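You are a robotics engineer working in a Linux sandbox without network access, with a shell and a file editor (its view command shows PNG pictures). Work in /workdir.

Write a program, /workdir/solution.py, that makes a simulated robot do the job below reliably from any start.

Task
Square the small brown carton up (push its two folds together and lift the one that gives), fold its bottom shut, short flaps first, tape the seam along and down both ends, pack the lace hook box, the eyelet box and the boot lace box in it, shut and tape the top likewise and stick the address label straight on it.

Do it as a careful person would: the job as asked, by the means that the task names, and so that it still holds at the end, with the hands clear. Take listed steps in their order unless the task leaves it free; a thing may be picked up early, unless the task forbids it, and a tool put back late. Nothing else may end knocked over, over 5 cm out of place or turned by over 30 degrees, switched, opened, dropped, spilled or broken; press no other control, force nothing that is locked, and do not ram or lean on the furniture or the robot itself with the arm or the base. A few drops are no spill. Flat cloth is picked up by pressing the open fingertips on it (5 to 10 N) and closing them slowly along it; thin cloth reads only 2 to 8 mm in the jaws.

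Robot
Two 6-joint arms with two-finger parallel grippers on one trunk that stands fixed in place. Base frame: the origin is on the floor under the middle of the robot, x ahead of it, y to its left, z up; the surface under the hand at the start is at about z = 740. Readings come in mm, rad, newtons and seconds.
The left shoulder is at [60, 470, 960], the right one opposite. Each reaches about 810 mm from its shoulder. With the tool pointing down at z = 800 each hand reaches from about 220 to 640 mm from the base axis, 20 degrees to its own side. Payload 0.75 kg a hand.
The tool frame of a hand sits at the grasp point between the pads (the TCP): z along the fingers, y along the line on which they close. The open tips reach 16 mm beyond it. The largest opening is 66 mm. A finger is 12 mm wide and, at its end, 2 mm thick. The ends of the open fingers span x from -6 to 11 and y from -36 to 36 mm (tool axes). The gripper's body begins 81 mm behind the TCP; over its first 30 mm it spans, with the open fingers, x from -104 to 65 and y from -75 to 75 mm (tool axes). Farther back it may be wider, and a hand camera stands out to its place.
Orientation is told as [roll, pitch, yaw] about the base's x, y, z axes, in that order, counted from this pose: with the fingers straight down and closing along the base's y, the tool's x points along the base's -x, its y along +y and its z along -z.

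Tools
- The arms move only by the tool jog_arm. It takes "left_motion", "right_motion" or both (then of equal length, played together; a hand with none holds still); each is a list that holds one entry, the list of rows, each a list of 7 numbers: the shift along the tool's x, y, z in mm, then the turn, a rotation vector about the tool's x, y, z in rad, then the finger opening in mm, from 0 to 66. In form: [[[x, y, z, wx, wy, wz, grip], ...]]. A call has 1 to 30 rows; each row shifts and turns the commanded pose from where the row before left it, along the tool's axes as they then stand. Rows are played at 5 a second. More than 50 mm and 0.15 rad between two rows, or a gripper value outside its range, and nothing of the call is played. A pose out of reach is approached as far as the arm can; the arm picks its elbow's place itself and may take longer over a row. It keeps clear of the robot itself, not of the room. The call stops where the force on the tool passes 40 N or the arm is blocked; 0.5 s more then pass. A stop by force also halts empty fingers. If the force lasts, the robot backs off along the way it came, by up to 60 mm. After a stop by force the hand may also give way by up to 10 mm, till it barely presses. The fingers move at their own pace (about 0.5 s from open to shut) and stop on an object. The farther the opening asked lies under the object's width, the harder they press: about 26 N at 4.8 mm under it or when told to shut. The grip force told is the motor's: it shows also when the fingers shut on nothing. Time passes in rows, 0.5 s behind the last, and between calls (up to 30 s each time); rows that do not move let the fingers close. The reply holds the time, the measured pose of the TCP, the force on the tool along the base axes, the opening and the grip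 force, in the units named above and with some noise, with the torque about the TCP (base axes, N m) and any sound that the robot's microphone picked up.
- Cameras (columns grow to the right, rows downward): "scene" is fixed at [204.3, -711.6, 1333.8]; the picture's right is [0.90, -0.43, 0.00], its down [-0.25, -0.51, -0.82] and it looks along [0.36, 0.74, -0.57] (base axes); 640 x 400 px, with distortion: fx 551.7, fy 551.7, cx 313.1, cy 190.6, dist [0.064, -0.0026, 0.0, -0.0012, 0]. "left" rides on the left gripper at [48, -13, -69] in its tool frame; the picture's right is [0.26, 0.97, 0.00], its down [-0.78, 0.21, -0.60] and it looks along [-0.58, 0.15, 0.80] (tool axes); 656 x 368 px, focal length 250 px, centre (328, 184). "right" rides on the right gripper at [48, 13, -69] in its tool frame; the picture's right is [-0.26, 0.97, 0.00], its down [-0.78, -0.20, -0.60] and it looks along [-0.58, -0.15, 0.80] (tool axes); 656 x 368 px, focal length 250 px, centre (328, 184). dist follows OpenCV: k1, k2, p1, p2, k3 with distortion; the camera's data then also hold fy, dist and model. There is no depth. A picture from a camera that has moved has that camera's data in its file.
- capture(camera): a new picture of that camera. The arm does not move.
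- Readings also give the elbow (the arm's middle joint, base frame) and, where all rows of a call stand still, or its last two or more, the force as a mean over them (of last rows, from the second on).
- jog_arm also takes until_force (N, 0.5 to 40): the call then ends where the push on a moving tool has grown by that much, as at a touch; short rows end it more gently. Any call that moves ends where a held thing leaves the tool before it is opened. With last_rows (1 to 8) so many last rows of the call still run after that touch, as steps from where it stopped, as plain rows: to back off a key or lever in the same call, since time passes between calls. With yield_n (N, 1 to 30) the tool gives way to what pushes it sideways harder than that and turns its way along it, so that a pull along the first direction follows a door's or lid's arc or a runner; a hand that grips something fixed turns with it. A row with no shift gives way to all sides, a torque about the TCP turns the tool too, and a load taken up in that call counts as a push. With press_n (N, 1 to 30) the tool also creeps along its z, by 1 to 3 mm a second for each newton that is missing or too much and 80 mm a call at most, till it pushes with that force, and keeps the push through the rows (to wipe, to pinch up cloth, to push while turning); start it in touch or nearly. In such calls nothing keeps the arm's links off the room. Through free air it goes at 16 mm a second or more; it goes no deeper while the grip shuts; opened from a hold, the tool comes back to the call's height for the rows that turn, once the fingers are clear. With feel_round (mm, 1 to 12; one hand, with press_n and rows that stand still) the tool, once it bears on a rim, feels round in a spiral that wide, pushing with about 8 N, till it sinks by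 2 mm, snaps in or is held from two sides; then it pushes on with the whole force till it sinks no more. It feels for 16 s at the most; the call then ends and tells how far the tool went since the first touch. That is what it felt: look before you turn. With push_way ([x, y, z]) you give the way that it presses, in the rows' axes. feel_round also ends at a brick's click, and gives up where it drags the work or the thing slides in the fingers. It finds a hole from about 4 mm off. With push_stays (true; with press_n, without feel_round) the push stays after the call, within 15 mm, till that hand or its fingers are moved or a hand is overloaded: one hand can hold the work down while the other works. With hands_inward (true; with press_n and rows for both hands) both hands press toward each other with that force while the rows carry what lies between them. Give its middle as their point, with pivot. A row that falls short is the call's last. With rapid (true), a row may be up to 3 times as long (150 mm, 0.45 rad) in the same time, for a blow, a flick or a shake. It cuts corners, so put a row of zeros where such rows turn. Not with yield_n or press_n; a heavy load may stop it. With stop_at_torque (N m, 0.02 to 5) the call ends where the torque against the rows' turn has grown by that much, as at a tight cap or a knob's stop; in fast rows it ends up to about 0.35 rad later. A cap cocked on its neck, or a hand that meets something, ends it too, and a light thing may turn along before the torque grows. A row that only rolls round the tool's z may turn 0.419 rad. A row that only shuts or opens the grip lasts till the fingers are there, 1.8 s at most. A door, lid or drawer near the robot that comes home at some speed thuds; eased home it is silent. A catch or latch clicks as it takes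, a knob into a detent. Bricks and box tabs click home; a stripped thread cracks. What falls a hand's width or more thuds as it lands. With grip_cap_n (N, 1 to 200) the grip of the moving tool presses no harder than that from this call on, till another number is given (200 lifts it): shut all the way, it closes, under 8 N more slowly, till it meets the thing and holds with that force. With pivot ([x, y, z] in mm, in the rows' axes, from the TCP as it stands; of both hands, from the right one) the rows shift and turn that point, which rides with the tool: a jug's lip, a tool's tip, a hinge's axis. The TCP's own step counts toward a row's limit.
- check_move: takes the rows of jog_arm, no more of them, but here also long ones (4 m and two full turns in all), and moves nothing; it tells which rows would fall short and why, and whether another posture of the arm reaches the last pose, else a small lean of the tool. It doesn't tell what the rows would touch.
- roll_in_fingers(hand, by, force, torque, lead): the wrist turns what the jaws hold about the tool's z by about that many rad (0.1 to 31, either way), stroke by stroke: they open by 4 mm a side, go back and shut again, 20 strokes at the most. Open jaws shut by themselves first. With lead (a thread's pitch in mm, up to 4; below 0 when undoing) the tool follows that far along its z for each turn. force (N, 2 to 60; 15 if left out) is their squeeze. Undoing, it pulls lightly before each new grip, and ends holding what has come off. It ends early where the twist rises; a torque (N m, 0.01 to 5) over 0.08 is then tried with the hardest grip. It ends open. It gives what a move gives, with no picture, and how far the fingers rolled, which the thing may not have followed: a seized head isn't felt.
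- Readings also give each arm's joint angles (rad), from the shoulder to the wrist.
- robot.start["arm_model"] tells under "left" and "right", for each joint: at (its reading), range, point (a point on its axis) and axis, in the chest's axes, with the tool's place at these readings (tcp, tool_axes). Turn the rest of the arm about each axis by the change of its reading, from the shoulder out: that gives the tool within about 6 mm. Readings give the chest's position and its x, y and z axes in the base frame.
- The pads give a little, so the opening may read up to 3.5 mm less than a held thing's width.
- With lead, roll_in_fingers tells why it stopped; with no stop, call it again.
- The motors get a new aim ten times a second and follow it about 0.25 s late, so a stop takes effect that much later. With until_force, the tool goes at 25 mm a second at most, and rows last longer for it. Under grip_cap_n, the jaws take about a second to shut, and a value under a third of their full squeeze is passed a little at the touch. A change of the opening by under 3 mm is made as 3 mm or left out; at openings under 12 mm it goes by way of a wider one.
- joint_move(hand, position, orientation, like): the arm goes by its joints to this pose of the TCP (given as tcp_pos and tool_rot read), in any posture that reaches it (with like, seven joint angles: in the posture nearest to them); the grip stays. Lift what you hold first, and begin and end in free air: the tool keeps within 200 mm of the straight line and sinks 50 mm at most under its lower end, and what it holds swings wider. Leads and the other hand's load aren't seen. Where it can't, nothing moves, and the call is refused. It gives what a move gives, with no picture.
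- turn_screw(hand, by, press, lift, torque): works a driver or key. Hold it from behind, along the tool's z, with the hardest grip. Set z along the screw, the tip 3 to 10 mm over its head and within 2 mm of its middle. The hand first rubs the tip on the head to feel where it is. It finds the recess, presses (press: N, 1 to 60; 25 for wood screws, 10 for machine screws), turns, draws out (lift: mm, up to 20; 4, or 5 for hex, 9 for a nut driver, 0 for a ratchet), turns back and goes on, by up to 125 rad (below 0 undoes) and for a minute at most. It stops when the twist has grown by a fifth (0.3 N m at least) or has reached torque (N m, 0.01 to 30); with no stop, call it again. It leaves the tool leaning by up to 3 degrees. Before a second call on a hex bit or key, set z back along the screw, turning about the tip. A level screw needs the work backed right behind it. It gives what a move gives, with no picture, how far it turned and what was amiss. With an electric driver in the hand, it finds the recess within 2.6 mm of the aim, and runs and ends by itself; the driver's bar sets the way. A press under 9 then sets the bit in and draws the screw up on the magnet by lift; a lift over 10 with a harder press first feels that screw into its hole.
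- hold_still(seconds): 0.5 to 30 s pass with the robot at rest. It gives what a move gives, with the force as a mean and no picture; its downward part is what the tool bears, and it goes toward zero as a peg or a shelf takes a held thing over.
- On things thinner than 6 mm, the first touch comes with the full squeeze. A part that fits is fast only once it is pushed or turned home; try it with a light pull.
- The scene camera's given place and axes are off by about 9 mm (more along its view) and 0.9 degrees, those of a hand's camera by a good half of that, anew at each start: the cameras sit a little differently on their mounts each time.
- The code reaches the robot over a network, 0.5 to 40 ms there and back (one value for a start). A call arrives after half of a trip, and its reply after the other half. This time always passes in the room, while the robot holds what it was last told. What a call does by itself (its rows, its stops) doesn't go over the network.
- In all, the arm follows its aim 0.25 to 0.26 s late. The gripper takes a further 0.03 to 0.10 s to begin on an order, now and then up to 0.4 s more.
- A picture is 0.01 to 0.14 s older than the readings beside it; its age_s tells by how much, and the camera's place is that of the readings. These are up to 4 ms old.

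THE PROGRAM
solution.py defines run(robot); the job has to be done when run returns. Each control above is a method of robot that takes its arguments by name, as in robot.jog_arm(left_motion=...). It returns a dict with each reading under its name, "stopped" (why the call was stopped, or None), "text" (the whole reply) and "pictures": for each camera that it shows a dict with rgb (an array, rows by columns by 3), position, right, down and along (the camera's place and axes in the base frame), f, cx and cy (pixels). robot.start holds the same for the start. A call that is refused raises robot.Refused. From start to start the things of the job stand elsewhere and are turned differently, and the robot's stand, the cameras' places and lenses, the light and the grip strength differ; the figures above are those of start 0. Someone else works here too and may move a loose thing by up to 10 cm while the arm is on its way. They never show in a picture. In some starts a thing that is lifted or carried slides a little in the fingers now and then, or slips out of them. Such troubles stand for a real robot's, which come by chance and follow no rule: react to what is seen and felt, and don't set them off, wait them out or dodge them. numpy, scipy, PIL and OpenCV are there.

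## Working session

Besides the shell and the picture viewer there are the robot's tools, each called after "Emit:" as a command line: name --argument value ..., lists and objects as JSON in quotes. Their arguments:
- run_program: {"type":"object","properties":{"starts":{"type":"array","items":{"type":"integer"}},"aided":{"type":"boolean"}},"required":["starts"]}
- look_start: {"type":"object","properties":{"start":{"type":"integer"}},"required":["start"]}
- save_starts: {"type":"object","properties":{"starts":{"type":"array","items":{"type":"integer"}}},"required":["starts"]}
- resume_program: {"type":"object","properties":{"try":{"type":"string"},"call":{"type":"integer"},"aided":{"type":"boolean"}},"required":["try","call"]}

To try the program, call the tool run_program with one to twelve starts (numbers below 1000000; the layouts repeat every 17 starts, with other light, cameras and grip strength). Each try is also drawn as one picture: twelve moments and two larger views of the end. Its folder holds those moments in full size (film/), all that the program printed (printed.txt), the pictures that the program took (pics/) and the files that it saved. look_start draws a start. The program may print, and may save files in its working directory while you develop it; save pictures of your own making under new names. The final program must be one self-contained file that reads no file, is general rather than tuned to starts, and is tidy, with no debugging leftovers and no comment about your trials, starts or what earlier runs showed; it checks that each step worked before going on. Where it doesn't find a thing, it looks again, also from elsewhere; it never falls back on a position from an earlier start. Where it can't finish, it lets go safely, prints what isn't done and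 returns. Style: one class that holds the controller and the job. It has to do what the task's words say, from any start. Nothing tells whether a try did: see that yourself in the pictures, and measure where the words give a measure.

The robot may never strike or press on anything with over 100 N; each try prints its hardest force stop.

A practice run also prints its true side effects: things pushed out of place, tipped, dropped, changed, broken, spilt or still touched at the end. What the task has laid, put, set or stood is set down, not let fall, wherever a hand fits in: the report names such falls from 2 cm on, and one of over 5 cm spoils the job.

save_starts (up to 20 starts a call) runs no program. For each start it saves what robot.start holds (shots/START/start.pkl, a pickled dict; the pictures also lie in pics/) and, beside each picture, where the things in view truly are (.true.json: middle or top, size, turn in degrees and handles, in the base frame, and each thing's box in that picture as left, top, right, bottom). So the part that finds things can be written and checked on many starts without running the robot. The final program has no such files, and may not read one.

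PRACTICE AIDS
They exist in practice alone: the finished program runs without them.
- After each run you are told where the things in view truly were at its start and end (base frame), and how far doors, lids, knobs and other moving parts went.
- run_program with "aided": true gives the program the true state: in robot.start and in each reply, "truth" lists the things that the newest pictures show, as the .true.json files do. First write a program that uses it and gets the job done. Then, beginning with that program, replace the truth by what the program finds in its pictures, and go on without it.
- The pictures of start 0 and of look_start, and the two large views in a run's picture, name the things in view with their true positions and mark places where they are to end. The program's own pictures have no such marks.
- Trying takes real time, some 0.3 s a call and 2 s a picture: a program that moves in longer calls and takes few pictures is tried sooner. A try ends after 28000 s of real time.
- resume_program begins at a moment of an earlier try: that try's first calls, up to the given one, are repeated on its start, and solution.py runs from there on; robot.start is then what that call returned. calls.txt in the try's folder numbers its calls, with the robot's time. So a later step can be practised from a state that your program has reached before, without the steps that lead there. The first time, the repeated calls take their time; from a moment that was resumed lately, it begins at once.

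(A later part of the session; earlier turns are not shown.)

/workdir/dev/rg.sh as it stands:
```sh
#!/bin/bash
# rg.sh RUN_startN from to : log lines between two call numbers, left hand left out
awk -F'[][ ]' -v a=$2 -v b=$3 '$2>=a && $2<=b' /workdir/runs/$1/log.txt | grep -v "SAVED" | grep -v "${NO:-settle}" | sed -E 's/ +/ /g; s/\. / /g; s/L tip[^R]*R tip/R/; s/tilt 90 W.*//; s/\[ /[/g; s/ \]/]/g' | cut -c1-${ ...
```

```bash
cd /workdir; sed -n 1,400p src/20_motion.py
```

```text
class Slipped(RuntimeError):
    """What the fingers held has left them."""


class Unreachable(RuntimeError):
    """A move was not begun, since the arm could not make it."""


class CartonPacker:
    """The controller of both arms, the cameras, and the job."""

    def __init__(self, robot):
        self.robot, self.reply, self.heard = robot, robot.start, ''
        self.random = np.random.default_rng(0)
        self.things, self.mat_colour, self.nominal, self.edge = {}, {}, {}, 0
        self.retries, self.gun_home, self.aside, self.caught, self.torn = 0, None, 0, False, False
        self.spot, self.label_hold, self.label_laid = None, None, False
        self.mount = {camera: np.zeros(6) for camera in ('scene', *SIDE)}
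        self.arm = {hand: Record(offset=np.zeros(6), grip=66.0, tip=FINGERTIP, held=None, loads=[],
                                 spheres=np.zeros((0, 4))) for hand in SIDE}
        for hand in SIDE:
            self.resync(hand)

    # ------------------------------------------------------------------------------------------------ readings

    def call(self, control, **arguments):
        self.reply = getattr(self.robot, control)(**arguments)
        self.heard += ' '.join(line for line in self.reply['text'].split('\n') if 'heard' in line)
        return self.reply

    def read_pose(self, hand):
        axes = Rotation.from_euler('xyz', self.reply[hand + '_tool_rot']).as_matrix() @ DOWN
        return np.array(self.reply[hand + '_tcp_pos']), axes

    def read_joints(self, hand, pose=None):
        """The joint readings, sharpened by the tool's pose, which is told more finely."""
        q = np.delete(self.reply[hand + '_joint angles'], 2)
        (p, axes), (read_p, read_axes) = forward(hand, q), pose or self.read_pose(hand)
        weight = 1 / np.repeat([0.15, 0.0005], 3)
        error = np.r_[read_p - p, rotvec(read_axes @ axes.T)] * weight
        system = np.vstack([jacobian(hand, q) * weight[:, None], np.eye(6) / 0.002])
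        return q + np.linalg.lstsq(system, np.r_[error, np.zeros(6)], rcond=None)[0]

    def joints(self, hand):
        return self.read_joints(hand) + self.arm[hand].offset

    def pose(self, hand):
        """Where the tool truly is."""
        return forward(hand, self.joints(hand))

    def aim(self, hand):
        """Where the tool is meant to be."""
        return forward(hand, self.arm[hand].goal)

    def miss(self, hand):
        """The way from where the fingertips are meant to be to where they are."""
        (p, axes), (aim, aim_axes) = self.pose(hand), self.aim(hand)
        return p - aim + (axes - aim_axes) @ self.arm[hand].tip

    def width(self, hand):
        return self.reply[hand + '_width']

    # -------------------------------------------------------------------------------------------------- motion

    def resync(self, hand):
        """Go on from where the arm is, as the robot does after a stop; the commanded pose is then only guessed."""
        arm = self.arm[hand]
        arm.sense, arm.bias, arm.push = np.zeros(6), np.zeros(6), np.zeros(3)
        arm.goal, arm.adrift = self.joints(hand), True
        arm.command = forward(hand, self.order(hand, arm.goal))

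    def order(self, hand, q):
        """Take q as the arm's goal, and give the joint angles to command for it."""
        arm = self.arm[hand]
        arm.sense, arm.goal = np.clip(arm.sense + (q - arm.goal) / 0.004, -1, 1), q
        command = q - arm.offset + arm.bias + give(hand, q, arm.sense, [(arm.tip, arm.push)] + arm.loads)
        return np.clip(command, JOINT_LOW + 0.004, JOINT_HIGH - 0.004)

    def anchor(self, hand):
        """In free air: learn the commanded pose anew, by an absolute move or else from where the arm rests."""
        arm = self.arm[hand]
        command = self.order(hand, arm.goal)
        if abs(arm.goal[4]) > 0.2 and self.room(hand, arm.goal[None], self.obstacles())[0] > 15:
            p, axes = forward(hand, command)
            with suppress(self.robot.Refused):
                self.call('joint_move', hand=hand, position=p.tolist(), like=np.insert(command, 2, 0).tolist(),
                          orientation=Rotation.from_matrix(axes @ DOWN).as_euler('xyz').tolist())
                arm.command, arm.adrift = (p, axes), False
                return self.heed([hand])
        arm.command = forward(hand, command + self.joints(hand) - arm.goal)

    def heed(self, hands):
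        """Break off if the last move of these hands did not run to its end."""
        stopped, text = self.reply['stopped'], self.reply['text']
        if stopped or 'out of reach' in text:
            for hand in SIDE if 'measured one' in text else hands:
                self.resync(hand)
            cause = stopped or 'out of reach'
            raise (Slipped if 'left the tool' in cause else RuntimeError)(f'the move was stopped ({cause})')

    def follow(self, paths, pushes=None):
        """Play equally long joint paths, with the force that each tool is to exert at each step."""
        rows = {hand: [] for hand in paths}
        for i in range(len(next(iter(paths.values())))):
            ends = {}
            for hand, path in paths.items():
                if pushes:
                    self.arm[hand].push = pushes[hand][i]
                ends[hand] = forward(hand, self.order(hand, path[i]))
            count = max(len(between(self.arm[hand].command, end, 48, 8.3)) for hand, end in ends.items())
            for hand, end in ends.items():
                arm = self.arm[hand]
                for p, axes in divide(arm.command, end, count):
                    back = arm.command[1].T
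                    rows[hand].append(np.r_[back @ (p - arm.command[0]), rotvec(back @ axes), arm.grip].tolist())
                    arm.command = p, axes
        for first in range(0, len(rows[hand]), 30):
            self.call('jog_arm', **{hand + '_motion': [rows[hand][first:first + 30]] for hand in rows})
            self.heed(rows)

    def play(self, **poses):
        """Pass through equally long lists of poses."""
        paths = {}
        for hand, way in poses.items():
            now = self.arm[hand].goal
            paths[hand] = path = inverse(hand, way, np.sign(now[4]))
            if not (self.reserve(hand, path).min() > 0 and np.abs(np.diff([now, *path], axis=0)).max() < 0.9):
                raise Unreachable(f'the {hand} arm cannot reach its place')
        self.follow(paths, {hand: [pose[2] if len(pose) > 2 else np.zeros(3) for pose in way]
                            for hand, way in poses.items()})

    def move(self, step=25, rows=1, **targets):
        """Go straight to the poses, by at most this step a row, and change the push evenly on the way."""
        count = max(rows, *(len(between(self.aim(hand), pose, step)) for hand, pose in targets.items()))
        ways = {}
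        for hand, pose in targets.items():
            pushes = np.linspace(self.arm[hand].push, pose[2] if len(pose) > 2 else np.zeros(3), count + 1)[1:]
            ways[hand] = [(*at, push) for at, push in zip(divide(self.aim(hand), pose, count), pushes)]
        self.play(**ways)

    def nudge(self, hand, by, step=25):
        self.move(step, **{hand: shifted(self.aim(hand), by)})

    def settle(self, *hands, within=1.5):
        """In free air: trim the command till the joints are at their goal."""
        for _ in range(3):
            errors = {hand: self.arm[hand].goal - self.joints(hand) for hand in hands}
            off = [hand for hand in hands if np.linalg.norm(self.miss(hand)) > within or np.abs(errors[hand]).max() > 0.012]
            if not off:
                return
            for hand in off:
                arm, error = self.arm[hand], errors[hand]
                large = np.abs(error) > within / 1000
                arm.bias = np.clip(arm.bias + 0.8 * error * large, -0.05, 0.05)
                arm.sense = np.where(large, arm.sense + 0.7 * (np.sign(error) - arm.sense), arm.sense)
            self.follow({hand: [self.arm[hand].goal] for hand in off})

    def set_down(self, hand, rest, above=20):
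        """From this far above a pose, lower the hand till its load stands, or a little below the pose."""
        self.move(15, **{hand: shifted(rest, above * Z)})
        self.settle(hand)
        for height in range(above - 8, -6, -4):
            self.move(4, **{hand: shifted(rest, height * Z)})
            if self.miss(hand)[2] > 5:
                return self.move(4, **{hand: shifted(rest, (height + 3) * Z)})

    def fingers(self, hand, opening):
        """Open or shut the fingers, and give the width at which they end."""
        self.arm[hand].grip = float(opening)
        with suppress(Slipped):
            self.follow({hand: [self.arm[hand].goal] * 7})
        return self.width(hand)

    def wait(self, seconds):
        return self.call('hold_still', seconds=seconds)

    # ------------------------------------------------------------------------------------------------ planning

    def spheres(self, hand, path, opening):
        """Middles and radii of spheres that cover the arm (the first ten), its hand and its load along a path."""
        links = chain(hand, path)
        finger = FINGER_SPHERES + [0, opening / 2, 0, 0]
        local = np.vstack([finger, finger * [1, -1, 1, 1], HAND_SPHERES, self.arm[hand].spheres])
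        upper = [shoulder(hand) + (links.elbow - shoulder(hand)) * t for t in (0, 0.33, 0.66, 1)]
        fore = [links.elbow + (links.wrist - links.elbow) * t for t in (0.2, 0.4, 0.55, 0.7, 0.85, 1)]
        carried = links.tcp[:, None] + local[:, :3] @ links.axes.transpose(0, 2, 1)
        return np.concatenate([np.stack(upper + fore, 1), carried], 1), np.r_[62, [42] * 3, [35] * 6, local[:, 3]]

    def obstacles(self, ignore=()):
        """Upright boxes (middles, half sizes, axes) round the room's fixtures and the parts of all known things."""
        boxes = [(middle, half, np.eye(3)) for middle, half in ROOM['table' in ignore:]]
        for name, thing in self.things.items():
            if name not in ignore:
                axes = yawed(thing.at[2])
                for part in (thing.bulk or thing.shape)(thing.at):
                    low, high = (part @ axes).min(0), (part @ axes).max(0)
                    boxes.append((axes @ (low + high) / 2, (high - low) / 2, axes))
        arms = {hand: self.spheres(hand, arm.goal[None], arm.grip) for hand, arm in self.arm.items()
                if hand not in ignore}
        return Record(boxes=[np.array(column) for column in zip(*boxes)], arms=arms)

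    def reserve(self, hand, path):
        """At each step of a path, by how much the joint that is nearest to a limit could still turn."""
        readings = path - self.arm[hand].offset
        return np.minimum(readings - JOINT_LOW, JOINT_HIGH - readings).min(1)

    def clearances(self, hand, path, obstacles, opening=None):
        """For each step of a joint path, the clearance from each obstacle and from each limit of the arm."""
        points, radii = self.spheres(hand, path, self.arm[hand].grip if opening is None else opening)
        rooms = [(gaps(points[:, 2:], obstacles.boxes) - radii[2:]).min(2)]

        def apart(a, a_radii, b, b_radii):
            return (np.linalg.norm(a[:, :, None] - b[:, None], axis=3) - a_radii[:, None] - b_radii).min((1, 2))

        rooms += [apart(points, radii, *arm) for name, arm in obstacles.arms.items() if name != hand]
        rooms.append(apart(points[:, 10:], radii[10:], points[:, :7], radii[:7]))
        rooms.append(300 * self.reserve(hand, path) - 8)
        stretch = np.linalg.norm(points[:, 9] - shoulder(hand), axis=1)
        outward = UPPER_ARM * np.sin(path[:, 1] + ELBOW_OFFSET) + FOREARM * np.sin(path[:, 1] + path[:, 2])
        rooms += [stretch - 125, 2 * (602 - stretch), (outward - 25) / 2]
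        return np.nan_to_num(np.column_stack(rooms), nan=-1000)

    def room(self, hand, path, obstacles, opening=None):
        return self.clearances(hand, path, obstacles, opening).min(1)

    def leeway(self, parts, *ignore, fixtures=True):
        """How far the parts keep from all things but those named, the room's fixtures and the table's edge."""
        points, boxes = dots(parts), self.obstacles((*ignore, *SIDE)).boxes
        room = gaps(points, [column[1 if fixtures else len(ROOM):] for column in boxes]).min()
        return min(room, points[:, 0].min() - 185, points[:, 0].mean() - self.edge - 45) if fixtures else room

    @contextmanager
    def supposing(self, name, at):
        """Plan as if a thing were at another place."""
        thing = self.things[name]
        before, thing.at = thing.at, at
        try:
            yield
        finally:
            thing.at = before

    def choose(self, hand, options, ignore=(), opening=None, enough=12):
        """Of (choice, poses) in order of liking, the first that has room all along, else the roomiest.

        Gives the choice, the joint angles for its first pose, and its least room.
        """
        obstacles, best = self.obstacles(ignore), Record(room=-np.inf, choice=None)
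        for choice, poses in options:
            way = poses[:1] + [pose for a, b in zip(poses, poses[1:]) for pose in between(a, b)]
            paths = [inverse(hand, way, bend) for bend in (1, -1)]
            for path in sorted(paths, key=lambda path: np.abs(path[:, [3, 5]]).max(0).sum()):
                if self.reserve(hand, path).min() > 0:
                    room = min(self.room(hand, path, obstacles, opening).min(), 200 * np.abs(path[:, 4]).min() - 25)
                    if room > best.room + 2:
                        best = Record(choice=choice, start=path[0], end=path[-1], room=room)
                    if best.room >= enough:
                        return best
        return best

    def least_room(self):
        """The spheres and boxes are ample, so a step that has failed may cut into them more each time."""
        return -3 - 7 * self.retries

    def prepare(self, hand, options, ignore=(), opening=None, enough=12):
        """Choose among the options and go to the first pose of the chosen one."""
        best = self.choose(hand, options, ignore, opening, enough)
        if best.room < self.least_room():
            raise RuntimeError(f'there is no room for the {hand} hand')
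        self.travel(hand, best.start, opening)
        return best.choice

    def route(self, hand, goal, opening, direct=True, margin=18):
        """A joint path to the goal that keeps clear of everything: straight, or by via points found from both ends.

        A load is tipped little more or less on the way than at the ends.
        """
        ends, obstacles = np.array([self.arm[hand].goal, goal]), self.obstacles()
        at_ends = self.clearances(hand, ends, obstacles, opening)

        def tilts(path):
            return chain(hand, path).axes[:, 2] @ (self.arm[hand].grasp[1][2] if self.arm[hand].held else np.zeros(3))

        def free(a, b):
            path = joint_line(a, b)
            slack = 0.36 - 0.015 * margin
            if tilts(path).min() < 0.75 * tilts(ends).min() - slack or tilts(path).max() > tilts(ends).max() + 3 * slack:
                return False
            need = np.minimum(margin, (at_ends - 1 + row_count(path[:, None], ends)[..., None]).min(1))
            rolled_straight = np.abs(np.diff(np.r_[a[3], path[:, 3]])) @ (np.abs(path[:, 4]) < 0.2)
            return rolled_straight < 0.1 and (self.clearances(hand, path, obstacles, opening) >= need).all()

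        def length(vias):
            return sum(row_count(a, b) + 10 * (a[4] * b[4] < 0) for a, b in zip(vias, vias[1:]))

        def extended(tree, via):
            nearest = sorted(tree, key=lambda vias: length(vias) + 1.5 * length([vias[-1], via]))[:3]
            return next(([*vias, via] for vias in nearest if free(vias[-1], via)), None)

        trees, found = [[[end]] for end in ends], [ends] if direct and free(*ends) else []
        for attempt in range(0 if found else 900):
            via = self.via_point(hand, ends, min(1.0, 0.3 + attempt / 150))
            if abs(via[4]) > 0.3 and free(via, via):
                head, tail = grown = [extended(tree, via) for tree in trees]
                for tree, vias in zip(trees, grown):
                    tree += [vias] if vias else []
                found += [head + tail[-2::-1]] if head and tail else []
            if found and attempt > 70:
                break
            margin -= 0.014
        if not found:
            raise RuntimeError(f'there is no free way for the {hand} arm')
        vias = min(found, key=length)
        return np.vstack([joint_line(a, b) for a, b in zip(vias, vias[1:])])

    def via_point(self, hand, ends, scale):
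        """Random joint angles above one end of a route, or off its middle."""
        if self.random.random() < 0.5:
            q = ends[self.random.integers(2)]
            lift = (Z + self.random.normal(0, 0.4, 3)) * self.random.uniform(0, 260) * scale
            via = inverse(hand, [shifted(forward(hand, q), lift)], np.sign(q[4]))[0]
            return np.r_[via[:3], q[3:]] if abs(via[4]) < 0.3 or np.abs(via - q)[3:].max() > 0.7 else via
        middle = ends[0] + (ends[1] - ends[0]) * self.random.random(6)
        return middle + scale * self.random.normal([0, -0.4, 0, 0, 0, 0], [0.3, 0.4, 0.4, 0.8, 0.8, 0.8])

    def travel(self, hand, goal, opening=None):
        """Go to these joint angles round all that is in the way, and set the fingers meanwhile."""
        arm = self.arm[hand]
        for attempt in range(4):
            path = self.route(hand, goal, max(arm.grip, opening or 0), attempt == 0)
            arm.bias, arm.push = np.zeros(6), np.zeros(3)
            try:
                if arm.adrift:
                    self.anchor(hand)
                arm.grip = arm.grip if opening is None else float(opening)
                self.follow({hand: np.vstack([path, goal])})
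                if np.abs(self.joints(hand) - goal).max() < 0.2:
                    if arm.adrift:
                        self.anchor(hand)
                        self.follow({hand: [goal]})
                    return
            except RuntimeError as trouble:
                if 'out of reach' not in str(trouble):
                    raise
            self.resync(hand)
        raise RuntimeError(f'the {hand} arm did not get to its place')

    def withdraw(self, hand, distance=110):
        """Draw the hand away from what it is at, by the roomiest straight way."""
        pose, obstacles, bend = self.aim(hand), self.obstacles(), np.sign(self.arm[hand].goal[4])
        ways = [divide(pose, shifted(pose, distance * unit(up * Z - back * pose[1][:, 2])), 6)
                for up, back in ((1, 0), (1, 1), (0, 1))]
        rooms = [np.minimum(self.room(hand, inverse(hand, way, bend), obstacles), 20).sum() for way in ways]
        self.play(**{hand: ways[np.argmax(rooms)]})

    def park(self, hand):
        """Take a hand out of the way, high up on its own side and out of the scene camera's line of sight."""
        spots = np.array([[waist, lean, elbow, 0, 1.2, 0] for waist in (0, -0.4, -0.8)
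                          for lean, elbow in ((-0.45, 1.9), (-1.0, 2.4))])
        sight = np.linspace(self.nominal['scene'][0], (400, -150, 820), 20)
        off_sight = np.linalg.norm(self.spheres(hand, spots, 66)[0][:, 3:, None] - sight, axis=3).min((1, 2))
        merit = np.minimum(off_sight, 170) + 10 * np.minimum(self.room(hand, spots, self.obstacles()), 30)
        self.travel(hand, spots[merit.argmax()])
```

```bash
cd /workdir; W=250 dev/rg.sh 097_start170 440 700 | sed -E 's/\{leftB: 90, frontB: 90, backB: 90, rightB: 90/{/' | grep -v "fingers:514" | cut -c1-250 | head -80
```

```text
[443 964s] .return_gun:1672 R tip[661.7 -461.2 799] m[1 -5 3] F[-6 0 6] w22.7 g32.7 ROLLER[-26.5 -429.7 -114.2] turned[0.4 -0.4 -5.2] axle[-0.9 57.3] 
[444 964s] .set_down:503 R tip[661.3 -459.9 796.9] m[0.6 -3.8 3.9] F[-5 2 6] w22.7 g33.5 ROLLER[-27.2 -430.2 -118.8] turned[0.8 0.3 -5.8] axle[-0.4 57.3] 
[448 968s] .set_down:506 R tip[660.4 -457.8 784.7] m[-0.3 -1.7 -0.3] F[-5 2 6] w22.7 g32.7 ROLLER[-25.5 -427.4 -128.5] turned[0.1 -0.2 -5.5] axle[0 57.3] 
[449 968s] .set_down:506 R tip[660.1 -457.3 780.9] m[-0.6 -1.1 -0.1] F[-5 2 6] w22.7 g32.8 ROLLER[-25.7 -427.6 -134.2] turned[0.1 0.2 -5.7] axle[0.3 57.3] 
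[450 969s] .set_down:506 R tip[660.7 -458 776.3] m[0 -1.9 -0.7] F[-4 1 6] w22.7 g33.5 ROLLER[-25.5 -427.4 -138.2] turned[0.1 0 -5.4] axle[0.3 57.3] 
[451 970s] .set_down:506 R tip[660.3 -457.6 772.2] m[-0.4 -1.5 -0.8] F[-6 1 6] w22.7 g33.0 ROLLER[-25.7 -427.6 -142.2] turned[0.1 0 -5.6] axle[0.3 57.3] 
[452 971s] .set_down:506 R tip[660.5 -457.3 768.5] m[-0.2 -1.2 -0.5] F[-4 1 6] w22.7 g33.2 ROLLER[-25.7 -427.6 -146.2] turned[0.2 0.1 -5.7] axle[0.3 57.3] 
[453 972s] .set_down:506 R tip[662.4 -459.1 770] m[1.7 -2.9 5] F[-5 -0 8] w22.7 g33.3 ROLLER[-24.4 -429 -145.5] turned[0.2 0.5 -5.4] axle[0 57.3] 
[455 975s] .return_gun:1676 R tip[447.3 -489.4 764.6] m[-0.7 0.8 -2.8] F[5 0 -13] 
[456 976s] .return_gun:1677 R tip[444.1 -491.1 838.5] m[-2 -0.3 -1.9] F[6 -1 -11] 
[464 996s] measure carton [73, 74, 75] from [381.7 -170 41.8 85.9 90 90 90 90] to [381.4 -161.3 46.3 87.9 90 84.6 90 90] sup 0.79 sh 0.98 TRUE [383.3 -160.2 861] -134.0 
[465 998s] ===== turn
[465 998s] TROUBLE turn there is no free place for the carton @turn_over>free_spot
[484 1067s] measure carton [76, 77, 78] from [381.4 -161.3 46.3 87.9 90 84.6 90 90] to [381 -162.5 45.4 87.3 90 83.1 86.7 83.6] sup 0.87 sh 0.98 TRUE [383.3 -160.2 861] -134.0 
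[484 1067s] ===== turn
[484 1067s] WHY ['leaflet#3/s9@0/40', 'leaflet#3/s9@0/40', 'leaflet#3/s9@0/40', 'leaflet#3/s9@0/40', 'leaflet#3/s9@1/40']
[484 1067s] choose right -24 room -9 [8 54 65 64 113 28.] 0.1s
[485 1104s] WHY ['base#1/s9@3/19']
[485 1104s] choose left 0 room 5 [77 36 102 46 -47 -29.] 0.0s
[487 1110s] .turn_over:1757 R[451.7 -232.5 846.4] m[-0.1 -0.2 0.4] F[-17 -3 6] 
[489 1112s] .turn_over:1759 R[433.7 -216.4 845.5] m[-0.9 -1 -0.5] F[18 2 -9] TRUE [383.3 -161.2 861] -134.0 
[490 1114s] .turn_over:1760 R[432.9 -215.2 846.7] m[-1 -0.5 0.7] F[18 -7 -7] TRUE [384.3 -162.2 863] -134.0 
[491 1115s] .turn_over:1761 R[432.4 -213.5 868.1] m[-1.3 0.9 0.1] F[-10 -10 6] TRUE [384.3 -161 880] -135.0 tilt 89 W 87.3 {'backB': 90, 'frontB': 90, 'rightB': 94, 'leftB': 94}
[493 1126s] .turn_over:1762 R[412.1 -231.6 828.9] m[-0.1 -2.1 -1.6] F[-2 -10 5] TRUE [382.6 -164.3 821] 27.0 tilt 93 W 87.2 {'backB': 90, 'frontB': 90, 'rightB': 91, 'leftB': 92}
[494 1127s] .turn_over:1766 R[411.2 -232.1 818.7] m[-1.1 -2.4 -1.8] F[10 -9 1] TRUE [382.5 -164.4 809] 27.0 tilt 92 W 87.3 {'backB': 90, 'frontB': 90, 'rightB': 91, 'leftB': 92}
[495 1128s] .turn_over:1766 R[411.9 -232 813.8] m[-0.5 -2.2 -1.7] F[12 -9 2] TRUE [382.5 -164.4 807] 27.0 tilt 93 W 87.3 {'backB': 90, 'frontB': 90, 'rightB': 91, 'leftB': 92}
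[496 1129s] .turn_over:1766 R[411.3 -232.5 809.7] m[-1 -2.7 -1.8] F[10 -8 2] TRUE [381.5 -165.4 803] 27.0 tilt 94 W 87.3 {'backB': 90, 'frontB': 90, 'rightB': 91, 'leftB': 92}
[497 1129s] .turn_over:1766 R[411.5 -232.3 807.3] m[-0.9 -2.3 -0.2] F[12 -8 4] TRUE [381.5 -165.4 800] 27.0 tilt 93 W 87.3 {'backB': 90, 'frontB': 90, 'rightB': 91, 'leftB': 92}
[498 1130s] .turn_over:1769 R[410.7 -233 804.3] m[-1.7 -3.1 -3.2] F[4 0 1] TRUE [382.4 -165 792] 26.0 
[499 1132s] .turn_over:1770 R[420.9 -249.3 808.2] m[0 -1.3 -0.3] F[-11 0 6] 
[500 1133s] .turn_over:1772 L tip[340.3 -78.9 928.2] m[-0.8 -1.9 -5.3] F[3 -5 -8] 
[501 1135s] .turn_over:1772 R tip[420.3 -250.3 938] m[-0.5 -2.3 -0.5] F[6 2 -6] 
[508 1152s] measure carton [79, 80, 81] from [381 -162.5 25 90 0 0 0 0] to [379.5 -166.4 25.7 92.3 21.9 2.1 2 1.6] sup 0.92 sh 0.98 TRUE [382.4 -165 792] 26.0 
[509 1154s] ===== shift2
[509 1154s] choose right (0,) room 83 [49 22 81 -20 86 27.] 0.0s
[511 1158s] measure carton [82] from [379.5 -166.4 25.7 92.3 21.9 2.1 2 1.6] to [370.6 -178 25.8 91.7 6.8 -10.2 -13 1.6] sup 0.83 sh 0.99 TRUE [382.4 -165 792] 26.0 
[512 1161s] !! jog_arm ['stopped in row 8 (right hand): the force on the tool passed its limit at 42 N (the readings are from after the stop); the commanded pose is now the measured one'] [3.4 0.6 4.4] [-1.2 -3.3 -1.1]
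[512 1161s] .carry_by_flap:1264 R tip[411.7 -249.7 901.2] m[0 0 0] F[-1 -3 -1] TRUE [334.5 -66.1 845] 26.0 tilt 114 W 87.3 {'backB': 90, 'frontB': 90, 'rightB': 91, 'leftB': 92, 'backT': 26}
[512 1161s] TROUBLE shift2 the move was stopped (stopped in row 8 (right hand): the force on the tool passed its limit at 42 N (the readings are from after the stop); the commanded pose is now the measured one) @shift_carton>carry_by_flap>move
[531 1201s] measure carton [83, 84, 85] from [370.6 -178 25.8 91.7 6.8 -10.2 -13 1.6] to [381 -170.1 26 92.4 14.7 2 1.6 1.5] sup 0.93 sh 0.98 TRUE [383.4 -168 792] 26.0 
[531 1201s] ===== shift2
[531 1201s] choose right (0,) room 86 [44 19 85 -14 82 21.] 0.0s
[533 1206s] measure carton [86] from [381 -170.1 26 92.4 14.7 2 1.6 1.5] to [384.8 -168.6 26 87.5 13.3 3.4 -2.2 1.5] sup 0.91 sh 0.99 TRUE [383.4 -168 792] 26.0 
[534 1209s] .carry_by_flap:1264 R tip[413.7 -229.8 862.6] m[-0.4 -1 -1.3] F[0 1 5] 
[539 1216s] .carry_by_flap:1270 R tip[417.6 -220.3 893.5] m[0.1 -0 1.6] F[11 10 -2] w2.4 g33.3 TRUE [367.3 -186.4 812] 53.0 tilt 86 W 87.2 {'backB': 90, 'frontB': 90, 'rightB': 91, 'leftB': 91, 'backT': 10}
[540 1216s] .set_down:503 R tip[417.4 -220 893.9] m[-0.1 0.3 2] F[10 10 -2] w2.4 g33.2 TRUE [366.3 -186.4 812] 53.0 tilt 86 W 87.2 {'backB': 90, 'frontB': 90, 'rightB': 91, 'leftB': 91, 'backT': 10}
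[543 1219s] .set_down:506 R tip[418.9 -220.7 882.4] m[1.5 -0.4 -1.5] F[1 2 6] w2.4 g33.1 TRUE [368.3 -186.4 801] 53.0 tilt 86 W 87.2 {'backB': 90, 'frontB': 90, 'rightB': 91, 'leftB': 91, 'backT': 10}
[544 1220s] .set_down:506 R tip[418.8 -220.5 877.4] m[1.4 -0.2 -2.6] F[2 1 5] w2.4 g33.2 TRUE [368.3 -186.4 796] 53.0 tilt 86 W 87.2 {'backB': 90, 'frontB': 90, 'rightB': 91, 'leftB': 91, 'backT': 10}
[545 1221s] .set_down:506 R tip[419.4 -220.1 874.1] m[1.9 0.2 -1.9] F[2 2 6] w2.4 g33.5 TRUE [369.3 -186.4 793] 53.0 tilt 86 W 87.2 {'backB': 90, 'frontB': 90, 'rightB': 91, 'leftB': 91, 'backT': 10}
[546 1222s] .set_down:506 R tip[419.4 -220.3 870.2] m[2 0 -1.8] F[2 3 6] w2.4 g33.3 TRUE [368.3 -185.4 792] 53.0 tilt 88 W 87.2 {'backB': 90, 'frontB': 90, 'rightB': 91, 'leftB': 91, 'backT': 12}
[547 1223s] .set_down:506 R tip[419 -220.7 866.3] m[1.5 -0.4 -1.7] F[2 1 6] w2.4 g32.5 TRUE [367.3 -184.4 793] 53.0 tilt 89 W 87.2 {'backB': 90, 'frontB': 90, 'rightB': 91, 'leftB': 91, 'backT': 13}
[548 1224s] .set_down:506 R tip[419.9 -220.4 864.5] m[2.4 -0.1 0.5] F[-2 -2 6] w2.4 g33.0 TRUE [367.3 -183.4 792] 53.0 
[549 1224s] .set_down:506 R tip[420 -220.6 864.4] m[2.6 -0.3 4.4] F[0 1 12] w2.4 g32.8 TRUE [367.3 -183.4 793] 53.0 
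[551 1228s] .shift_carton:1314 R tip[402.9 -208.8 937.6] m[0.1 0.4 -0.2] F[-0 -1 -7] 
[558 1243s] measure carton [87, 88, 89] from [364 -180 53 87.5 13.3 3.4 -2.2 1.5] to [363.8 -183.1 52.2 90.9 14.6 3.2 2.3 -0.2] sup 0.95 sh 0.98 TRUE [367.3 -183.4 792] 53.0 
[559 1245s] ===== pack0
[563 1254s] measure carton [90, 91] from [363.8 -183.1 52.2 90.9 14.6 3.2 2.3 -0.2] to [363.3 -181.5 52.1 90.8 13.5 3.7 3.4 -1] sup 0.98 sh 0.99 TRUE [367.3 -183.4 792] 53.0 
[563 1254s] choose left (0, 70, 0, 2) room 13 [59 12 116 -24 43 71.] 0.0s
[565 1258s] measure lace hook box [92] from [337.8 154.6 -5 749] to [335.6 151.8 -4.6 749] sup 1.00 sh 1.00 TRUE [338.0, 154.0, 766.0] 86.0 tilt 0
[566 1259s] .pick:1788 L tip[338.1 149 790.8] m[-0.4 -2.5 0.8] F[-6 7 4] 
[570 1262s] .pick:1790 L tip[338.1 152.5 766.7] m[-0.5 0.9 1.7] F[2 -1 5] 
[573 1267s] .pick:1795 L tip[337.3 151.6 831.1] m[-1.2 -0 -3.9] F[1 1 -10] w49.4 g32.8 
[575 1271s] .set_down:503 L tip[300.4 -0.1 773.4] m[-2.6 -0.1 -2.6] F[1 -2 4] w49.4 g33.0 
[577 1272s] .set_down:506 L tip[304 -3 769.1] m[1 -3 1.1] F[-0 -3 3] w49.4 g33.1 
[578 1273s] .set_down:506 L tip[303.7 -2.1 764.8] m[0.7 -2.1 0.8] F[0 -1 3] w49.4 g33.4 
[579 1274s] .set_down:506 L tip[304.8 -1.9 761.6] m[1.8 -1.9 1.6] F[0 -3 3] w49.4 g32.8 
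[580 1275s] .set_down:506 L tip[304.6 -1.7 757.3] m[1.6 -1.7 1.3] F[-0 -2 2] w49.4 g32.6 
[581 1276s] .set_down:506 L tip[304.9 -2.1 756.3] m[1.9 -2.1 4.3] F[-2 1 7] w49.4 g32.9 
[583 1280s] .lay_down:1834 L tip[304 0.8 840.8] m[1 0.8 -1.2] F[-0 -1 -7] 
[584 1284s] choose right (0, 66, 20, -4) room 21 [73 34 80 -26 61 85.] 0.0s
[587 1294s] measure lace hook box [93] from [300 0 0 740.] to [304.2 0.6 -0.6 740] sup 1.00 sh 1.00 TRUE [305.0, -2.0, 757.0] 90.0 tilt 0
[588 1295s] .pick:1788 R tip[327.2 -1.3 786.3] m[-1.1 -1.6 -1] F[-5 -14 3] 
[591 1298s] .pick:1790 R tip[329.8 2.6 763.8] m[1.4 2.2 1.6] F[1 3 4] 
[596 1303s] .pick:1795 R tip[327.3 0.6 831.4] m[-1.1 0.3 -0.8] F[-1 -0 -9] w49.4 g33.0 
[596 1303s] choose right 1 room 74 [37 14 91 23 83 -110.] 0.0s
[600 1313s] .pack:1865 R tip[330.4 -167.3 893.9] m[0.9 0.3 3.1] F[1 1 3] w49.4 g33.2 
[601 1314s] .pack:1866 R tip[313.8 -177.5 839.1] m[2.3 3.5 8.5] F[3 3 11] w49.4 g32.9 TRUE [371.3 -187.4 804] 53.0 tilt 95 W 87.2 {'backB': 90, 'frontB': 90, 'rightB': 91, 'leftB': 91, 'backT': 31}
[605 1318s] !! jog_arm ['stopped in row 5 (right hand): the force on the tool passed its limit at 40 N (the readings are from after the stop); the commanded pose is now the measured one'] [3.6 0.8 4.4] [0.1 -1.2 4.9]
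[605 1318s] .pack:1868 R tip[317.9 -178.8 834.9] m[0 0 0] F[0 -1 5] w49.4 g32.9 TRUE [374.6 -190.4 813] 52.0 tilt 99 W 87.2 {'backB': 90, 'frontB': 90, 'rightB': 91, 'leftB': 91, 'backT': 39}
[605 1318s] TROUBLE pack0 the move was stopped (stopped in row 5 (right hand): the force on the tool passed its limit at 40 N (the readings are from after the stop); the commanded pose is now the measured one) @pack>move
```

```bash
cd /workdir; grep -n "backT" runs/097_start170/log.txt | head -5 | cut -c1-420; echo; for d in runs/09[3-7]_start*; do awk '/===== shift2/{p=1} /===== pack0/{p=0} p' $d/log.txt | grep "measure carton" | sed -E 's/.* to (\[[^]]*\]).*(\{.*\}).*/\1 \2/' | sed -E "s/'(back|front|right|left)B': [0-9]+,? ?//g" | sed -E 's/ +/ /g' | tr '\n' ' ' | cut -c1-200 | sed "s|^|${d#runs/} |"; echo; done | grep -v '^$'
```

```text
160:[269 647s]    .shut_long_flaps:1447  L tip[351 -160  926.2] m[-0.3 -4 13.9] F[-0 -1 9] R tip[404.5 -173.9 916 ] m[3.4 -0.3 6.3] F[5 -2 18] TRUE [ 389.4 -162.6  861. ] -142.0 tilt 90 W 87.2 {'backB': 90, 'frontB': 78, 'rightB': 94, 'leftB': 93, 'backT': 4, 'frontT': -2}
161:[270 649s]    .shut_long_flaps:1449  L tip[342.7 -179.5 923.8] m[2 -1.3 8.7] F[-8 13 5] R tip[403.2 -172.2 916 ] m[2.1 1.4 6.2] F[3 -1 18] TRUE [ 386.7 -161.6  861. ] -142.0 tilt 90 W 88.5 {'backB': 91, 'frontB': 84, 'rightB': 95, 'leftB': 93, 'backT': 2}
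163:[272 651s]    .shut_long_flaps:1451  L tip[344.9 -196.6 916.7] m[0.7 -0.8 1.6] F[ 8 -14 25] R tip[403 -171.8 915.9] m[1.9 1.8 6.1] F[2 0 16] TRUE [ 385.7 -161.6  861. ] -142.0 tilt 90 W 88.5 {'backB': 91, 'frontB': 91, 'rightB': 100, 'leftB': 95, 'backT': 2}
164:[276 658s]   measure carton [57, 58] from [ 383.2 -159.2   38.1   86.1   90.    90.    90.    90. ] to [ 382.9 -163.5   38.3   87.    90.    90.    90.    90. ] sup 0.86 sh 0.98 TRUE [ 385.7 -161.6  861. ] -142.0 tilt 90 W 88.5 {'backB': 91, 'frontB': 91, 'rightB': 101, 'leftB': 97, 'backT': 2}
167:[279 664s]    .fetch_gun:1505  L tip[344.7 -196.1 916.7] m[0.6 -0.3 1.6] F[3 -5 24] R tip[420.6 -502.5 765.2] m[-1.2 -1.8 -0.5] F[-6 -1 7] TRUE [ 385.8 -161.6  861. ] -142.0 tilt 90 W 88.6 {'backB': 91, 'frontB': 91, 'rightB': 101, 'leftB': 97, 'backT': 2}

093_start137 [ 375.7 -184.3 25.3 88.1 6.1 4. -13.2 1.8] {} [ 361.1 -186.6 51.9 91.2 2.2 3. 1.8 1.4] {} 
093_start139 [ 382.6 -172.1 24.9 83.9 2.8 2. -1.9 1.7] {} [ 362.2 -184. 52.8 92.3 1.5 2.9 2.3 0.9] {} 
093_start141 [ 378.1 -209.4 23.8 84.2 -2.1 -12.2 5.1 0.7] {} [ 366.7 -168.6 55.7 87.6 -1. 2.3 44.8 0.2] {} 
093_start146 [ 377.2 -217.9 25.4 94.5 1.4 5.1 1.1 0.7] {} [ 364.8 -179.2 53.3 91.7 2.4 2. 1.8 1.5] {} 
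093_start147 [ 400.1 -156.9 26.4 98.5 0.2 6.8 2.7 1.5] {} [ 363.6 -180.9 53.1 91.1 2.4 4.9 1.7 0. ] {} 
093_start149 [ 367.2 -185.6 23.4 88. 5. 3.7 -3.2 1.7] {} [ 362.6 -185.6 52.8 91.3 3.1 4.8 1. 2.2] {} 
093_start150 [ 385. -219.1 26.8 85.6 6.8 10.3 -14. 1. ] {} [ 384.2 -218.6 26.8 86.9 6.1 10.4 -14. 1. ] {} [ 355.6 -192.3 53.9 91.7 0.4 1.4 3. 0.9] {} 
093_start151 [ 413.7 -177. 25. 89.1 6. 6.5 -0.7 0.1] {} [ 357.6 -186.4 54. 93.4 1.2 6.7 1.4 2.9] {} 
093_start152 [ 381.2 -186.7 25.9 103. 0.4 13.8 2. 1.8] {} [ 394.3 -201.7 46. 93.3 2.3 1.6 1.7 1.8] {} 
095_start153 [ 372.1 -150. 25.6 84. -1.6 -13.6 6.1 1.5] {} [ 371.2 -171.4 52.5 91.5 1.7 3.6 1.9 0.7] {} 
095_start154 [ 409. -201.7 25.3 92.9 3.4 1.9 -14.6 0.1] {} [ 364. -180.5 52.4 91. 2.8 2.4 0.8 -0.5] {} 
095_start155 [ 389.1 -192.3 24.4 98. 2.4 -5.6 -19.6 1.5] {} [ 360.4 -182.7 53.2 91.9 2.4 2.6 1.7 1.7] {} 
095_start157 [ 356.7 -225.4 24.8 89.2 -2.1 -4. 4.7 1.1] {} [ 366.6 -175.8 52.9 91.6 -0.7 4.2 2.6 0.2] {} 
095_start159 [ 378.8 -191.7 25. 91.6 2.7 2.6 0.9 1.4] {} [ 362.4 -180.5 51.9 92.8 3.3 4.1 1.3 1.2] {} 
095_start161 [ 396.1 -191.4 25.3 91.4 1.8 1. 1.7 1.7] {} [ 362.3 -178. 53.2 91.9 2.3 2.7 2.7 0.7] {} 
095_start162 [ 390.2 -189.4 25.4 88.9 1.7 2.5 3.4 2.5] {} [ 365.2 -180.2 53.2 90.7 2.9 1.1 2.4 1.9] {} 
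095_start163 [ 379.3 -209.3 24.7 91.9 -1.3 1.8 4.3 1.6] {} [ 363.5 -177.9 52.6 92.3 0.5 3.7 2. 0.8] {} 
095_start164 [ 395.7 -161.5 24.9 83.2 4. 4.4 -13.5 2.4] {} [ 359.4 -189.4 53.4 92.6 3.2 3.8 0.5 2.1] {} 
095_start165 [ 396.9 -194.4 24.8 97.7 0.5 6.4 -10.4 1.1] {} [ 362.4 -176.9 53.4 92.4 1.1 1.8 2.3 1.5] {} 
095_start168 [ 394.9 -179.2 24.2 93.9 1.6 0.9 -6.6 2.1] {} [ 368.3 -179.9 53.5 92.5 2.8 4.4 0.8 1.9] {} 
097_start170 [ 370.6 -178. 25.8 91.7 6.8 -10.2 -13. 1.6] {} [ 381. -170.1 26. 92.4 14.7 2. 1.6 1.5] {'backT': 11} [ 384.8 -168.6 26. 87.5 13.3 3.4 -2.2 1.5] {'backT': 11} [ 363.8 -183.1 52.2 90.9 14.6 3.2 2.3 -0.2
097_start171 [ 389.2 -186.9 24.2 90. 5.7 1.7 -1.2 0.8] {} [ 362.7 -183.1 53.6 92.2 2.7 3.2 1.9 1. ] {} 
097_start174 [ 417.5 -191. 26.4 89.8 1.7 1.4 2.5 0.5] {} [ 363.3 -178.4 54.2 91.3 2.8 1.1 1.3 -0.5] {} 
097_start175 [ 380.7 -213.2 23.7 91.1 3.9 2.3 -0.3 1.4] {} [ 365.3 -183. 52.4 91.8 2.4 3. 2.1 1.3] {} 
097_start177 [ 372.6 -135.5 29. 90.1 -0.4 -2. 3. 1.9] {} [ 368.4 -178.8 52.6 91.5 1.8 3.5 1. 1.3] {} 
097_start180 [ 380.4 -210.2 25.6 89.1 0.5 1.9 1.9 0.8] {} [ 364.7 -179.3 52.9 90.8 2.5 5.2 1.5 1.1] {} 
097_start181 [ 392.1 -156.9 24.2 92.2 5.8 -2.3 -3.5 1.4] {} [ 369.3 -176.3 53.5 90.9 2.3 4.7 0.3 1.1] {} 
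097_start182 [ 408.3 -189.9 25.1 87.1 6.9 11.4 -14.7 1. ] {} [ 407.9 -189.3 25. 89. 6.2 11.8 -14.7 1. ] {} [ 355.9 -192.3 53.6 91.7 1.2 0.8 1. 3.8] {} 
097_start183 [ 386. -188.1 25.7 87. 3.4 3.9 -1.9 2. ] {} [ 361. -183.8 52.6 91.5 3. 4. 1. 0.5] {} 
097_start184 [ 363. -218.7 24.4 90.7 2.8 1.5 0.7 1.7] {} [ 362.6 -179.9 54.3 91.1 2. 3.6 2.2 0.1] {} 
097_start185 [ 389.3 -193.8 24.5 91.5 4.1 -1.5 -6.8 1.7] {} [ 364.5 -178.2 53.3 91.9 1.9 3.8 1. 2.1] {} 
097_start186 [ 402.7 -197.7 25.6 88.7 8. 16.9 -4.7 2.4] {} [ 402.2 -196.5 25.7 89.4 6.8 17.1 -3.6 2.4] {} [ 381.3 -216.8 45.7 90.4 1.2 2.8 2.4 1.3] {} 
```

```bash
cd /workdir; sed -n 150,290p src/50_square.py
```

```text
            self.move(5, left=self.aim('left'), right=self.hook(roll, angle if angle > 8 else 35, 0, -8))
            self.play(right=[self.hook(roll, a, 0, -7) for a in np.linspace(max(angle, 35), 82, 13)])
            if np.linalg.norm(self.miss('right')) > 18:
                self.play(right=[self.hook(roll, a, 0, -3) for a in range(77, 30, -5)])
                raise RuntimeError('the opening carton is caught on something')
            self.move(3, 4, right=self.leaning(roll, 81))
            carton.at[3] = 90
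            self.nudge('left', 15 * unit(Z - axes[:, 2]))
            self.withdraw('left', 190)
            self.play(right=[self.leaning(roll, a) for a in np.linspace(82, 138, 14)])
            self.wait(30)
            self.play(right=[self.hook(roll, a, 0, -9, np.interp(a, (70, 100, 130), (12, 0, -6)))
                             for a in range(125, 69, -5)])
            self.nudge('right', 40 * Z)
        else:
            self.withdraw('left')
        self.withdraw('right', 70)
        self.park('left')

    @staticmethod
    def pinch(crease, yaw, pitch, heading=0, aside=0, back=38):
        """The pose of the fingers on a long flap; it rises by this pitch from its crease, toward the carton's right."""
        axes = yawed(yaw - 90) @ spin(1, np.radians(pitch))
        return tip_at(crease + axes @ [-back, aside, 0], axes @ pointing(heading, 0, -90), 3 * X)

    @staticmethod
    def right_crease(spot, rim):
        return np.r_[spot[:2], rim] + (SHORT + CARD / 2) * level(spot[2] - 90)

    def free_spot(self, spot, shape, needs=lambda at: []):
        """The place near this one where the standing carton has room, and a way for each (hand, opening, ways)."""
        best, found = -np.inf, None
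        for cost, shift in SHIFTS:
            at = np.r_[np.add(spot, shift), 90, np.zeros(4)]
            if 10 - cost > best:
                room = min(10, self.leeway(shape(at), 'carton') - 5)
                for hand, opening, ways in needs(at) if room - cost > best else []:
                    if room - cost > best:
                        room = min(room, self.choose(hand, ways, ('carton', *SIDE), opening, room).room)
                if room > self.least_room() and room - cost > best:
                    best, found = room - cost, at
        if found is None:
            raise RuntimeError('there is no free place for the carton')
        return found

    def raising_way(self, heading, dip, spot=FOLDING_SPOT):
        """How the right hand takes the lying carton by its upper bottom flap and stands it on its top flaps.

        The carton is swung only in the air, since dragging it sideways would shut its soft creases again.
        """
        yaw = self.things['carton'].at[2] + 180
        crease = self.by_lying(0, 2 * SHORT + 1.5 * CARD) + HIGH * level(yaw + 90)
        end = self.right_crease(spot, TABLE + FLAP + 2 * HIGH)
        start, rest = self.pinch(crease, yaw, dip, heading), self.pinch(end, spot[2], 90, heading)
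        lifted = crease + 115 * Z + 20 * level(yaw - 90)
        swing = [self.pinch(lifted + (end + 60 * Z - lifted) * [t, t, t ** 4], yaw + (spot[2] - yaw) * t,
                            dip + (90 - dip) * t, heading) for t in np.linspace(0, 1, 8)]
        before = shifted(start, 62 * level(yaw + 90) - 3 * Z)
        return [shifted(before, 30 * Z), before, start, *swing, rest]

    def carry_by_flap(self, way):
        """Shut the fingers on a flap at the way's first pose, carry the carton along it and let go."""
        self.move(12, right=way[0])
        self.settle('right')
        if not 1 < self.fingers('right', 0) < 7:
            self.fingers('right', 44)
            self.nudge('right', -65 * way[0][1][:, 2], 12)
            raise RuntimeError('the fingers missed the flap')
        self.play(right=[pose for a, b in zip(way, way[1:-1]) for pose in between(a, b, 15, 4.5)])
        self.set_down('right', way[-1], 28)
        self.fingers('right', 36)

    def stand_up(self):
        """Stand the squared carton on its top flaps."""
        carton, spot = self.things['carton'], self.free_spot(FOLDING_SPOT, upturned_carton)
        way = self.reach_for('right', 'carton', self.raising_way, [(*choice, spot) for choice in RAISINGS], 52)
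        self.move(right=way[1])
        self.carry_by_flap(way[2:])
        spot[3] = carton.at[3]
        self.stands(upturned_carton, spot, TABLE + FLAP + 2 * HIGH)
        self.nudge('right', -80 * self.aim('right')[1][:, 2])
        self.inspect('carton', 'right', 'left')

    def stands(self, shape, at, rim):
        """Note that the carton now stands with open flaps, whose long creases are at this height."""
        self.add('carton', shape, at, ('card',), ('amber',), (12, 12, 6, 5, 15, 15, 15, 15), range(-30, 150, 10)).rim = rim
        self.spot = None

    def working_ways(self, at):
        """The tightest ways that the hands take at the carton if it stands here: in taping it and clamping it."""
        with self.supposing('carton', at):
            flap, aside, (dips,), (roll,) = LONG_PUSHERS['left']
            holding = self.pushing(flap, 100, dips, roll, aside), self.holding(*ON_SEAM), self.holding(*BY_SEAM)
            needs = [('right', 22, [(None, self.far_way(*FAR_STARTS[2]) + self.near_way(NEAR_PITCHES[-1]))]),
                     ('left', 66, [(None, [pose[:2] for pose in holding])])]
            if self.things['carton'].shape is upturned_carton:
                needs += self.turning_ways(np.r_[at[:2], TURNED_YAW], 0.15)
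            return needs

    def shift_carton(self, spot):
        """Lift the empty carton by a long flap and stand it on the free place nearest to the spot."""
        carton = self.things['carton']
        spot = self.free_spot(spot, carton.shape, self.working_ways)

        def way(heading):
            pitch = 90 - carton.at[4]
            start = self.pinch(self.right_crease(carton.at, carton.rim), carton.at[2], pitch, heading)
            end = self.pinch(self.right_crease(spot, carton.rim), spot[2], pitch, heading)
            return [shifted(start, -85 * start[1][:, 2]), start, shifted(start, 28 * Z), shifted(end, 28 * Z), end]

        self.carry_by_flap(self.reach_for('right', 'carton', way, [(0,), (15,), (-15,)], 36)[1:])
        carton.at[:3] = self.spot = spot[:3]
        self.nudge('right', -80 * self.aim('right')[1][:, 2])
        self.inspect('carton', 'right', 'left')

    def push_back(self, wall):
        """If the carton has strayed from its spot toward a wall's side (right, far, left, near), push it back by that wall."""
        carton, inward = self.things['carton'], level(self.spot[2] + 90 + 90 * wall)
        stray = (self.spot[:2] - carton.at[:2]) @ inward[:2]
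        if stray < 16:
            return
        goal = np.r_[carton.at[:2] + stray * inward[:2], self.spot[2]]

        def pose(at, gap, dip, roll):
            heading, half = at[2] + 90 + 90 * wall, (SHORT, LONG)[wall % 2] + CARD + gap
            return tip_at(np.r_[at[:2], carton.rim - 60] - half * level(heading), pointing(heading, dip, roll))

        def way(*stance):
            return [shifted(pose(carton.at, 26, *stance), 130 * Z), pose(carton.at, 26, *stance), pose(goal, 3, *stance)]

        ways = [(stance, way(*stance)) for stance in product((45, 58, 68, 32), (0, 180))]
        hand = max(SIDE, key=lambda hand: self.choose(hand, ways, ['carton'], 66).room)
        _, before, end = way(*self.prepare(hand, ways, ['carton'], 66))
        self.move(**{hand: before})
        self.settle(hand)
        self.move(6, **{hand: end})
        carton.at[:3] = goal
        self.nudge(hand, -22 * inward)
        self.withdraw(hand)
        self.inspect('carton', hand, other(hand))
```

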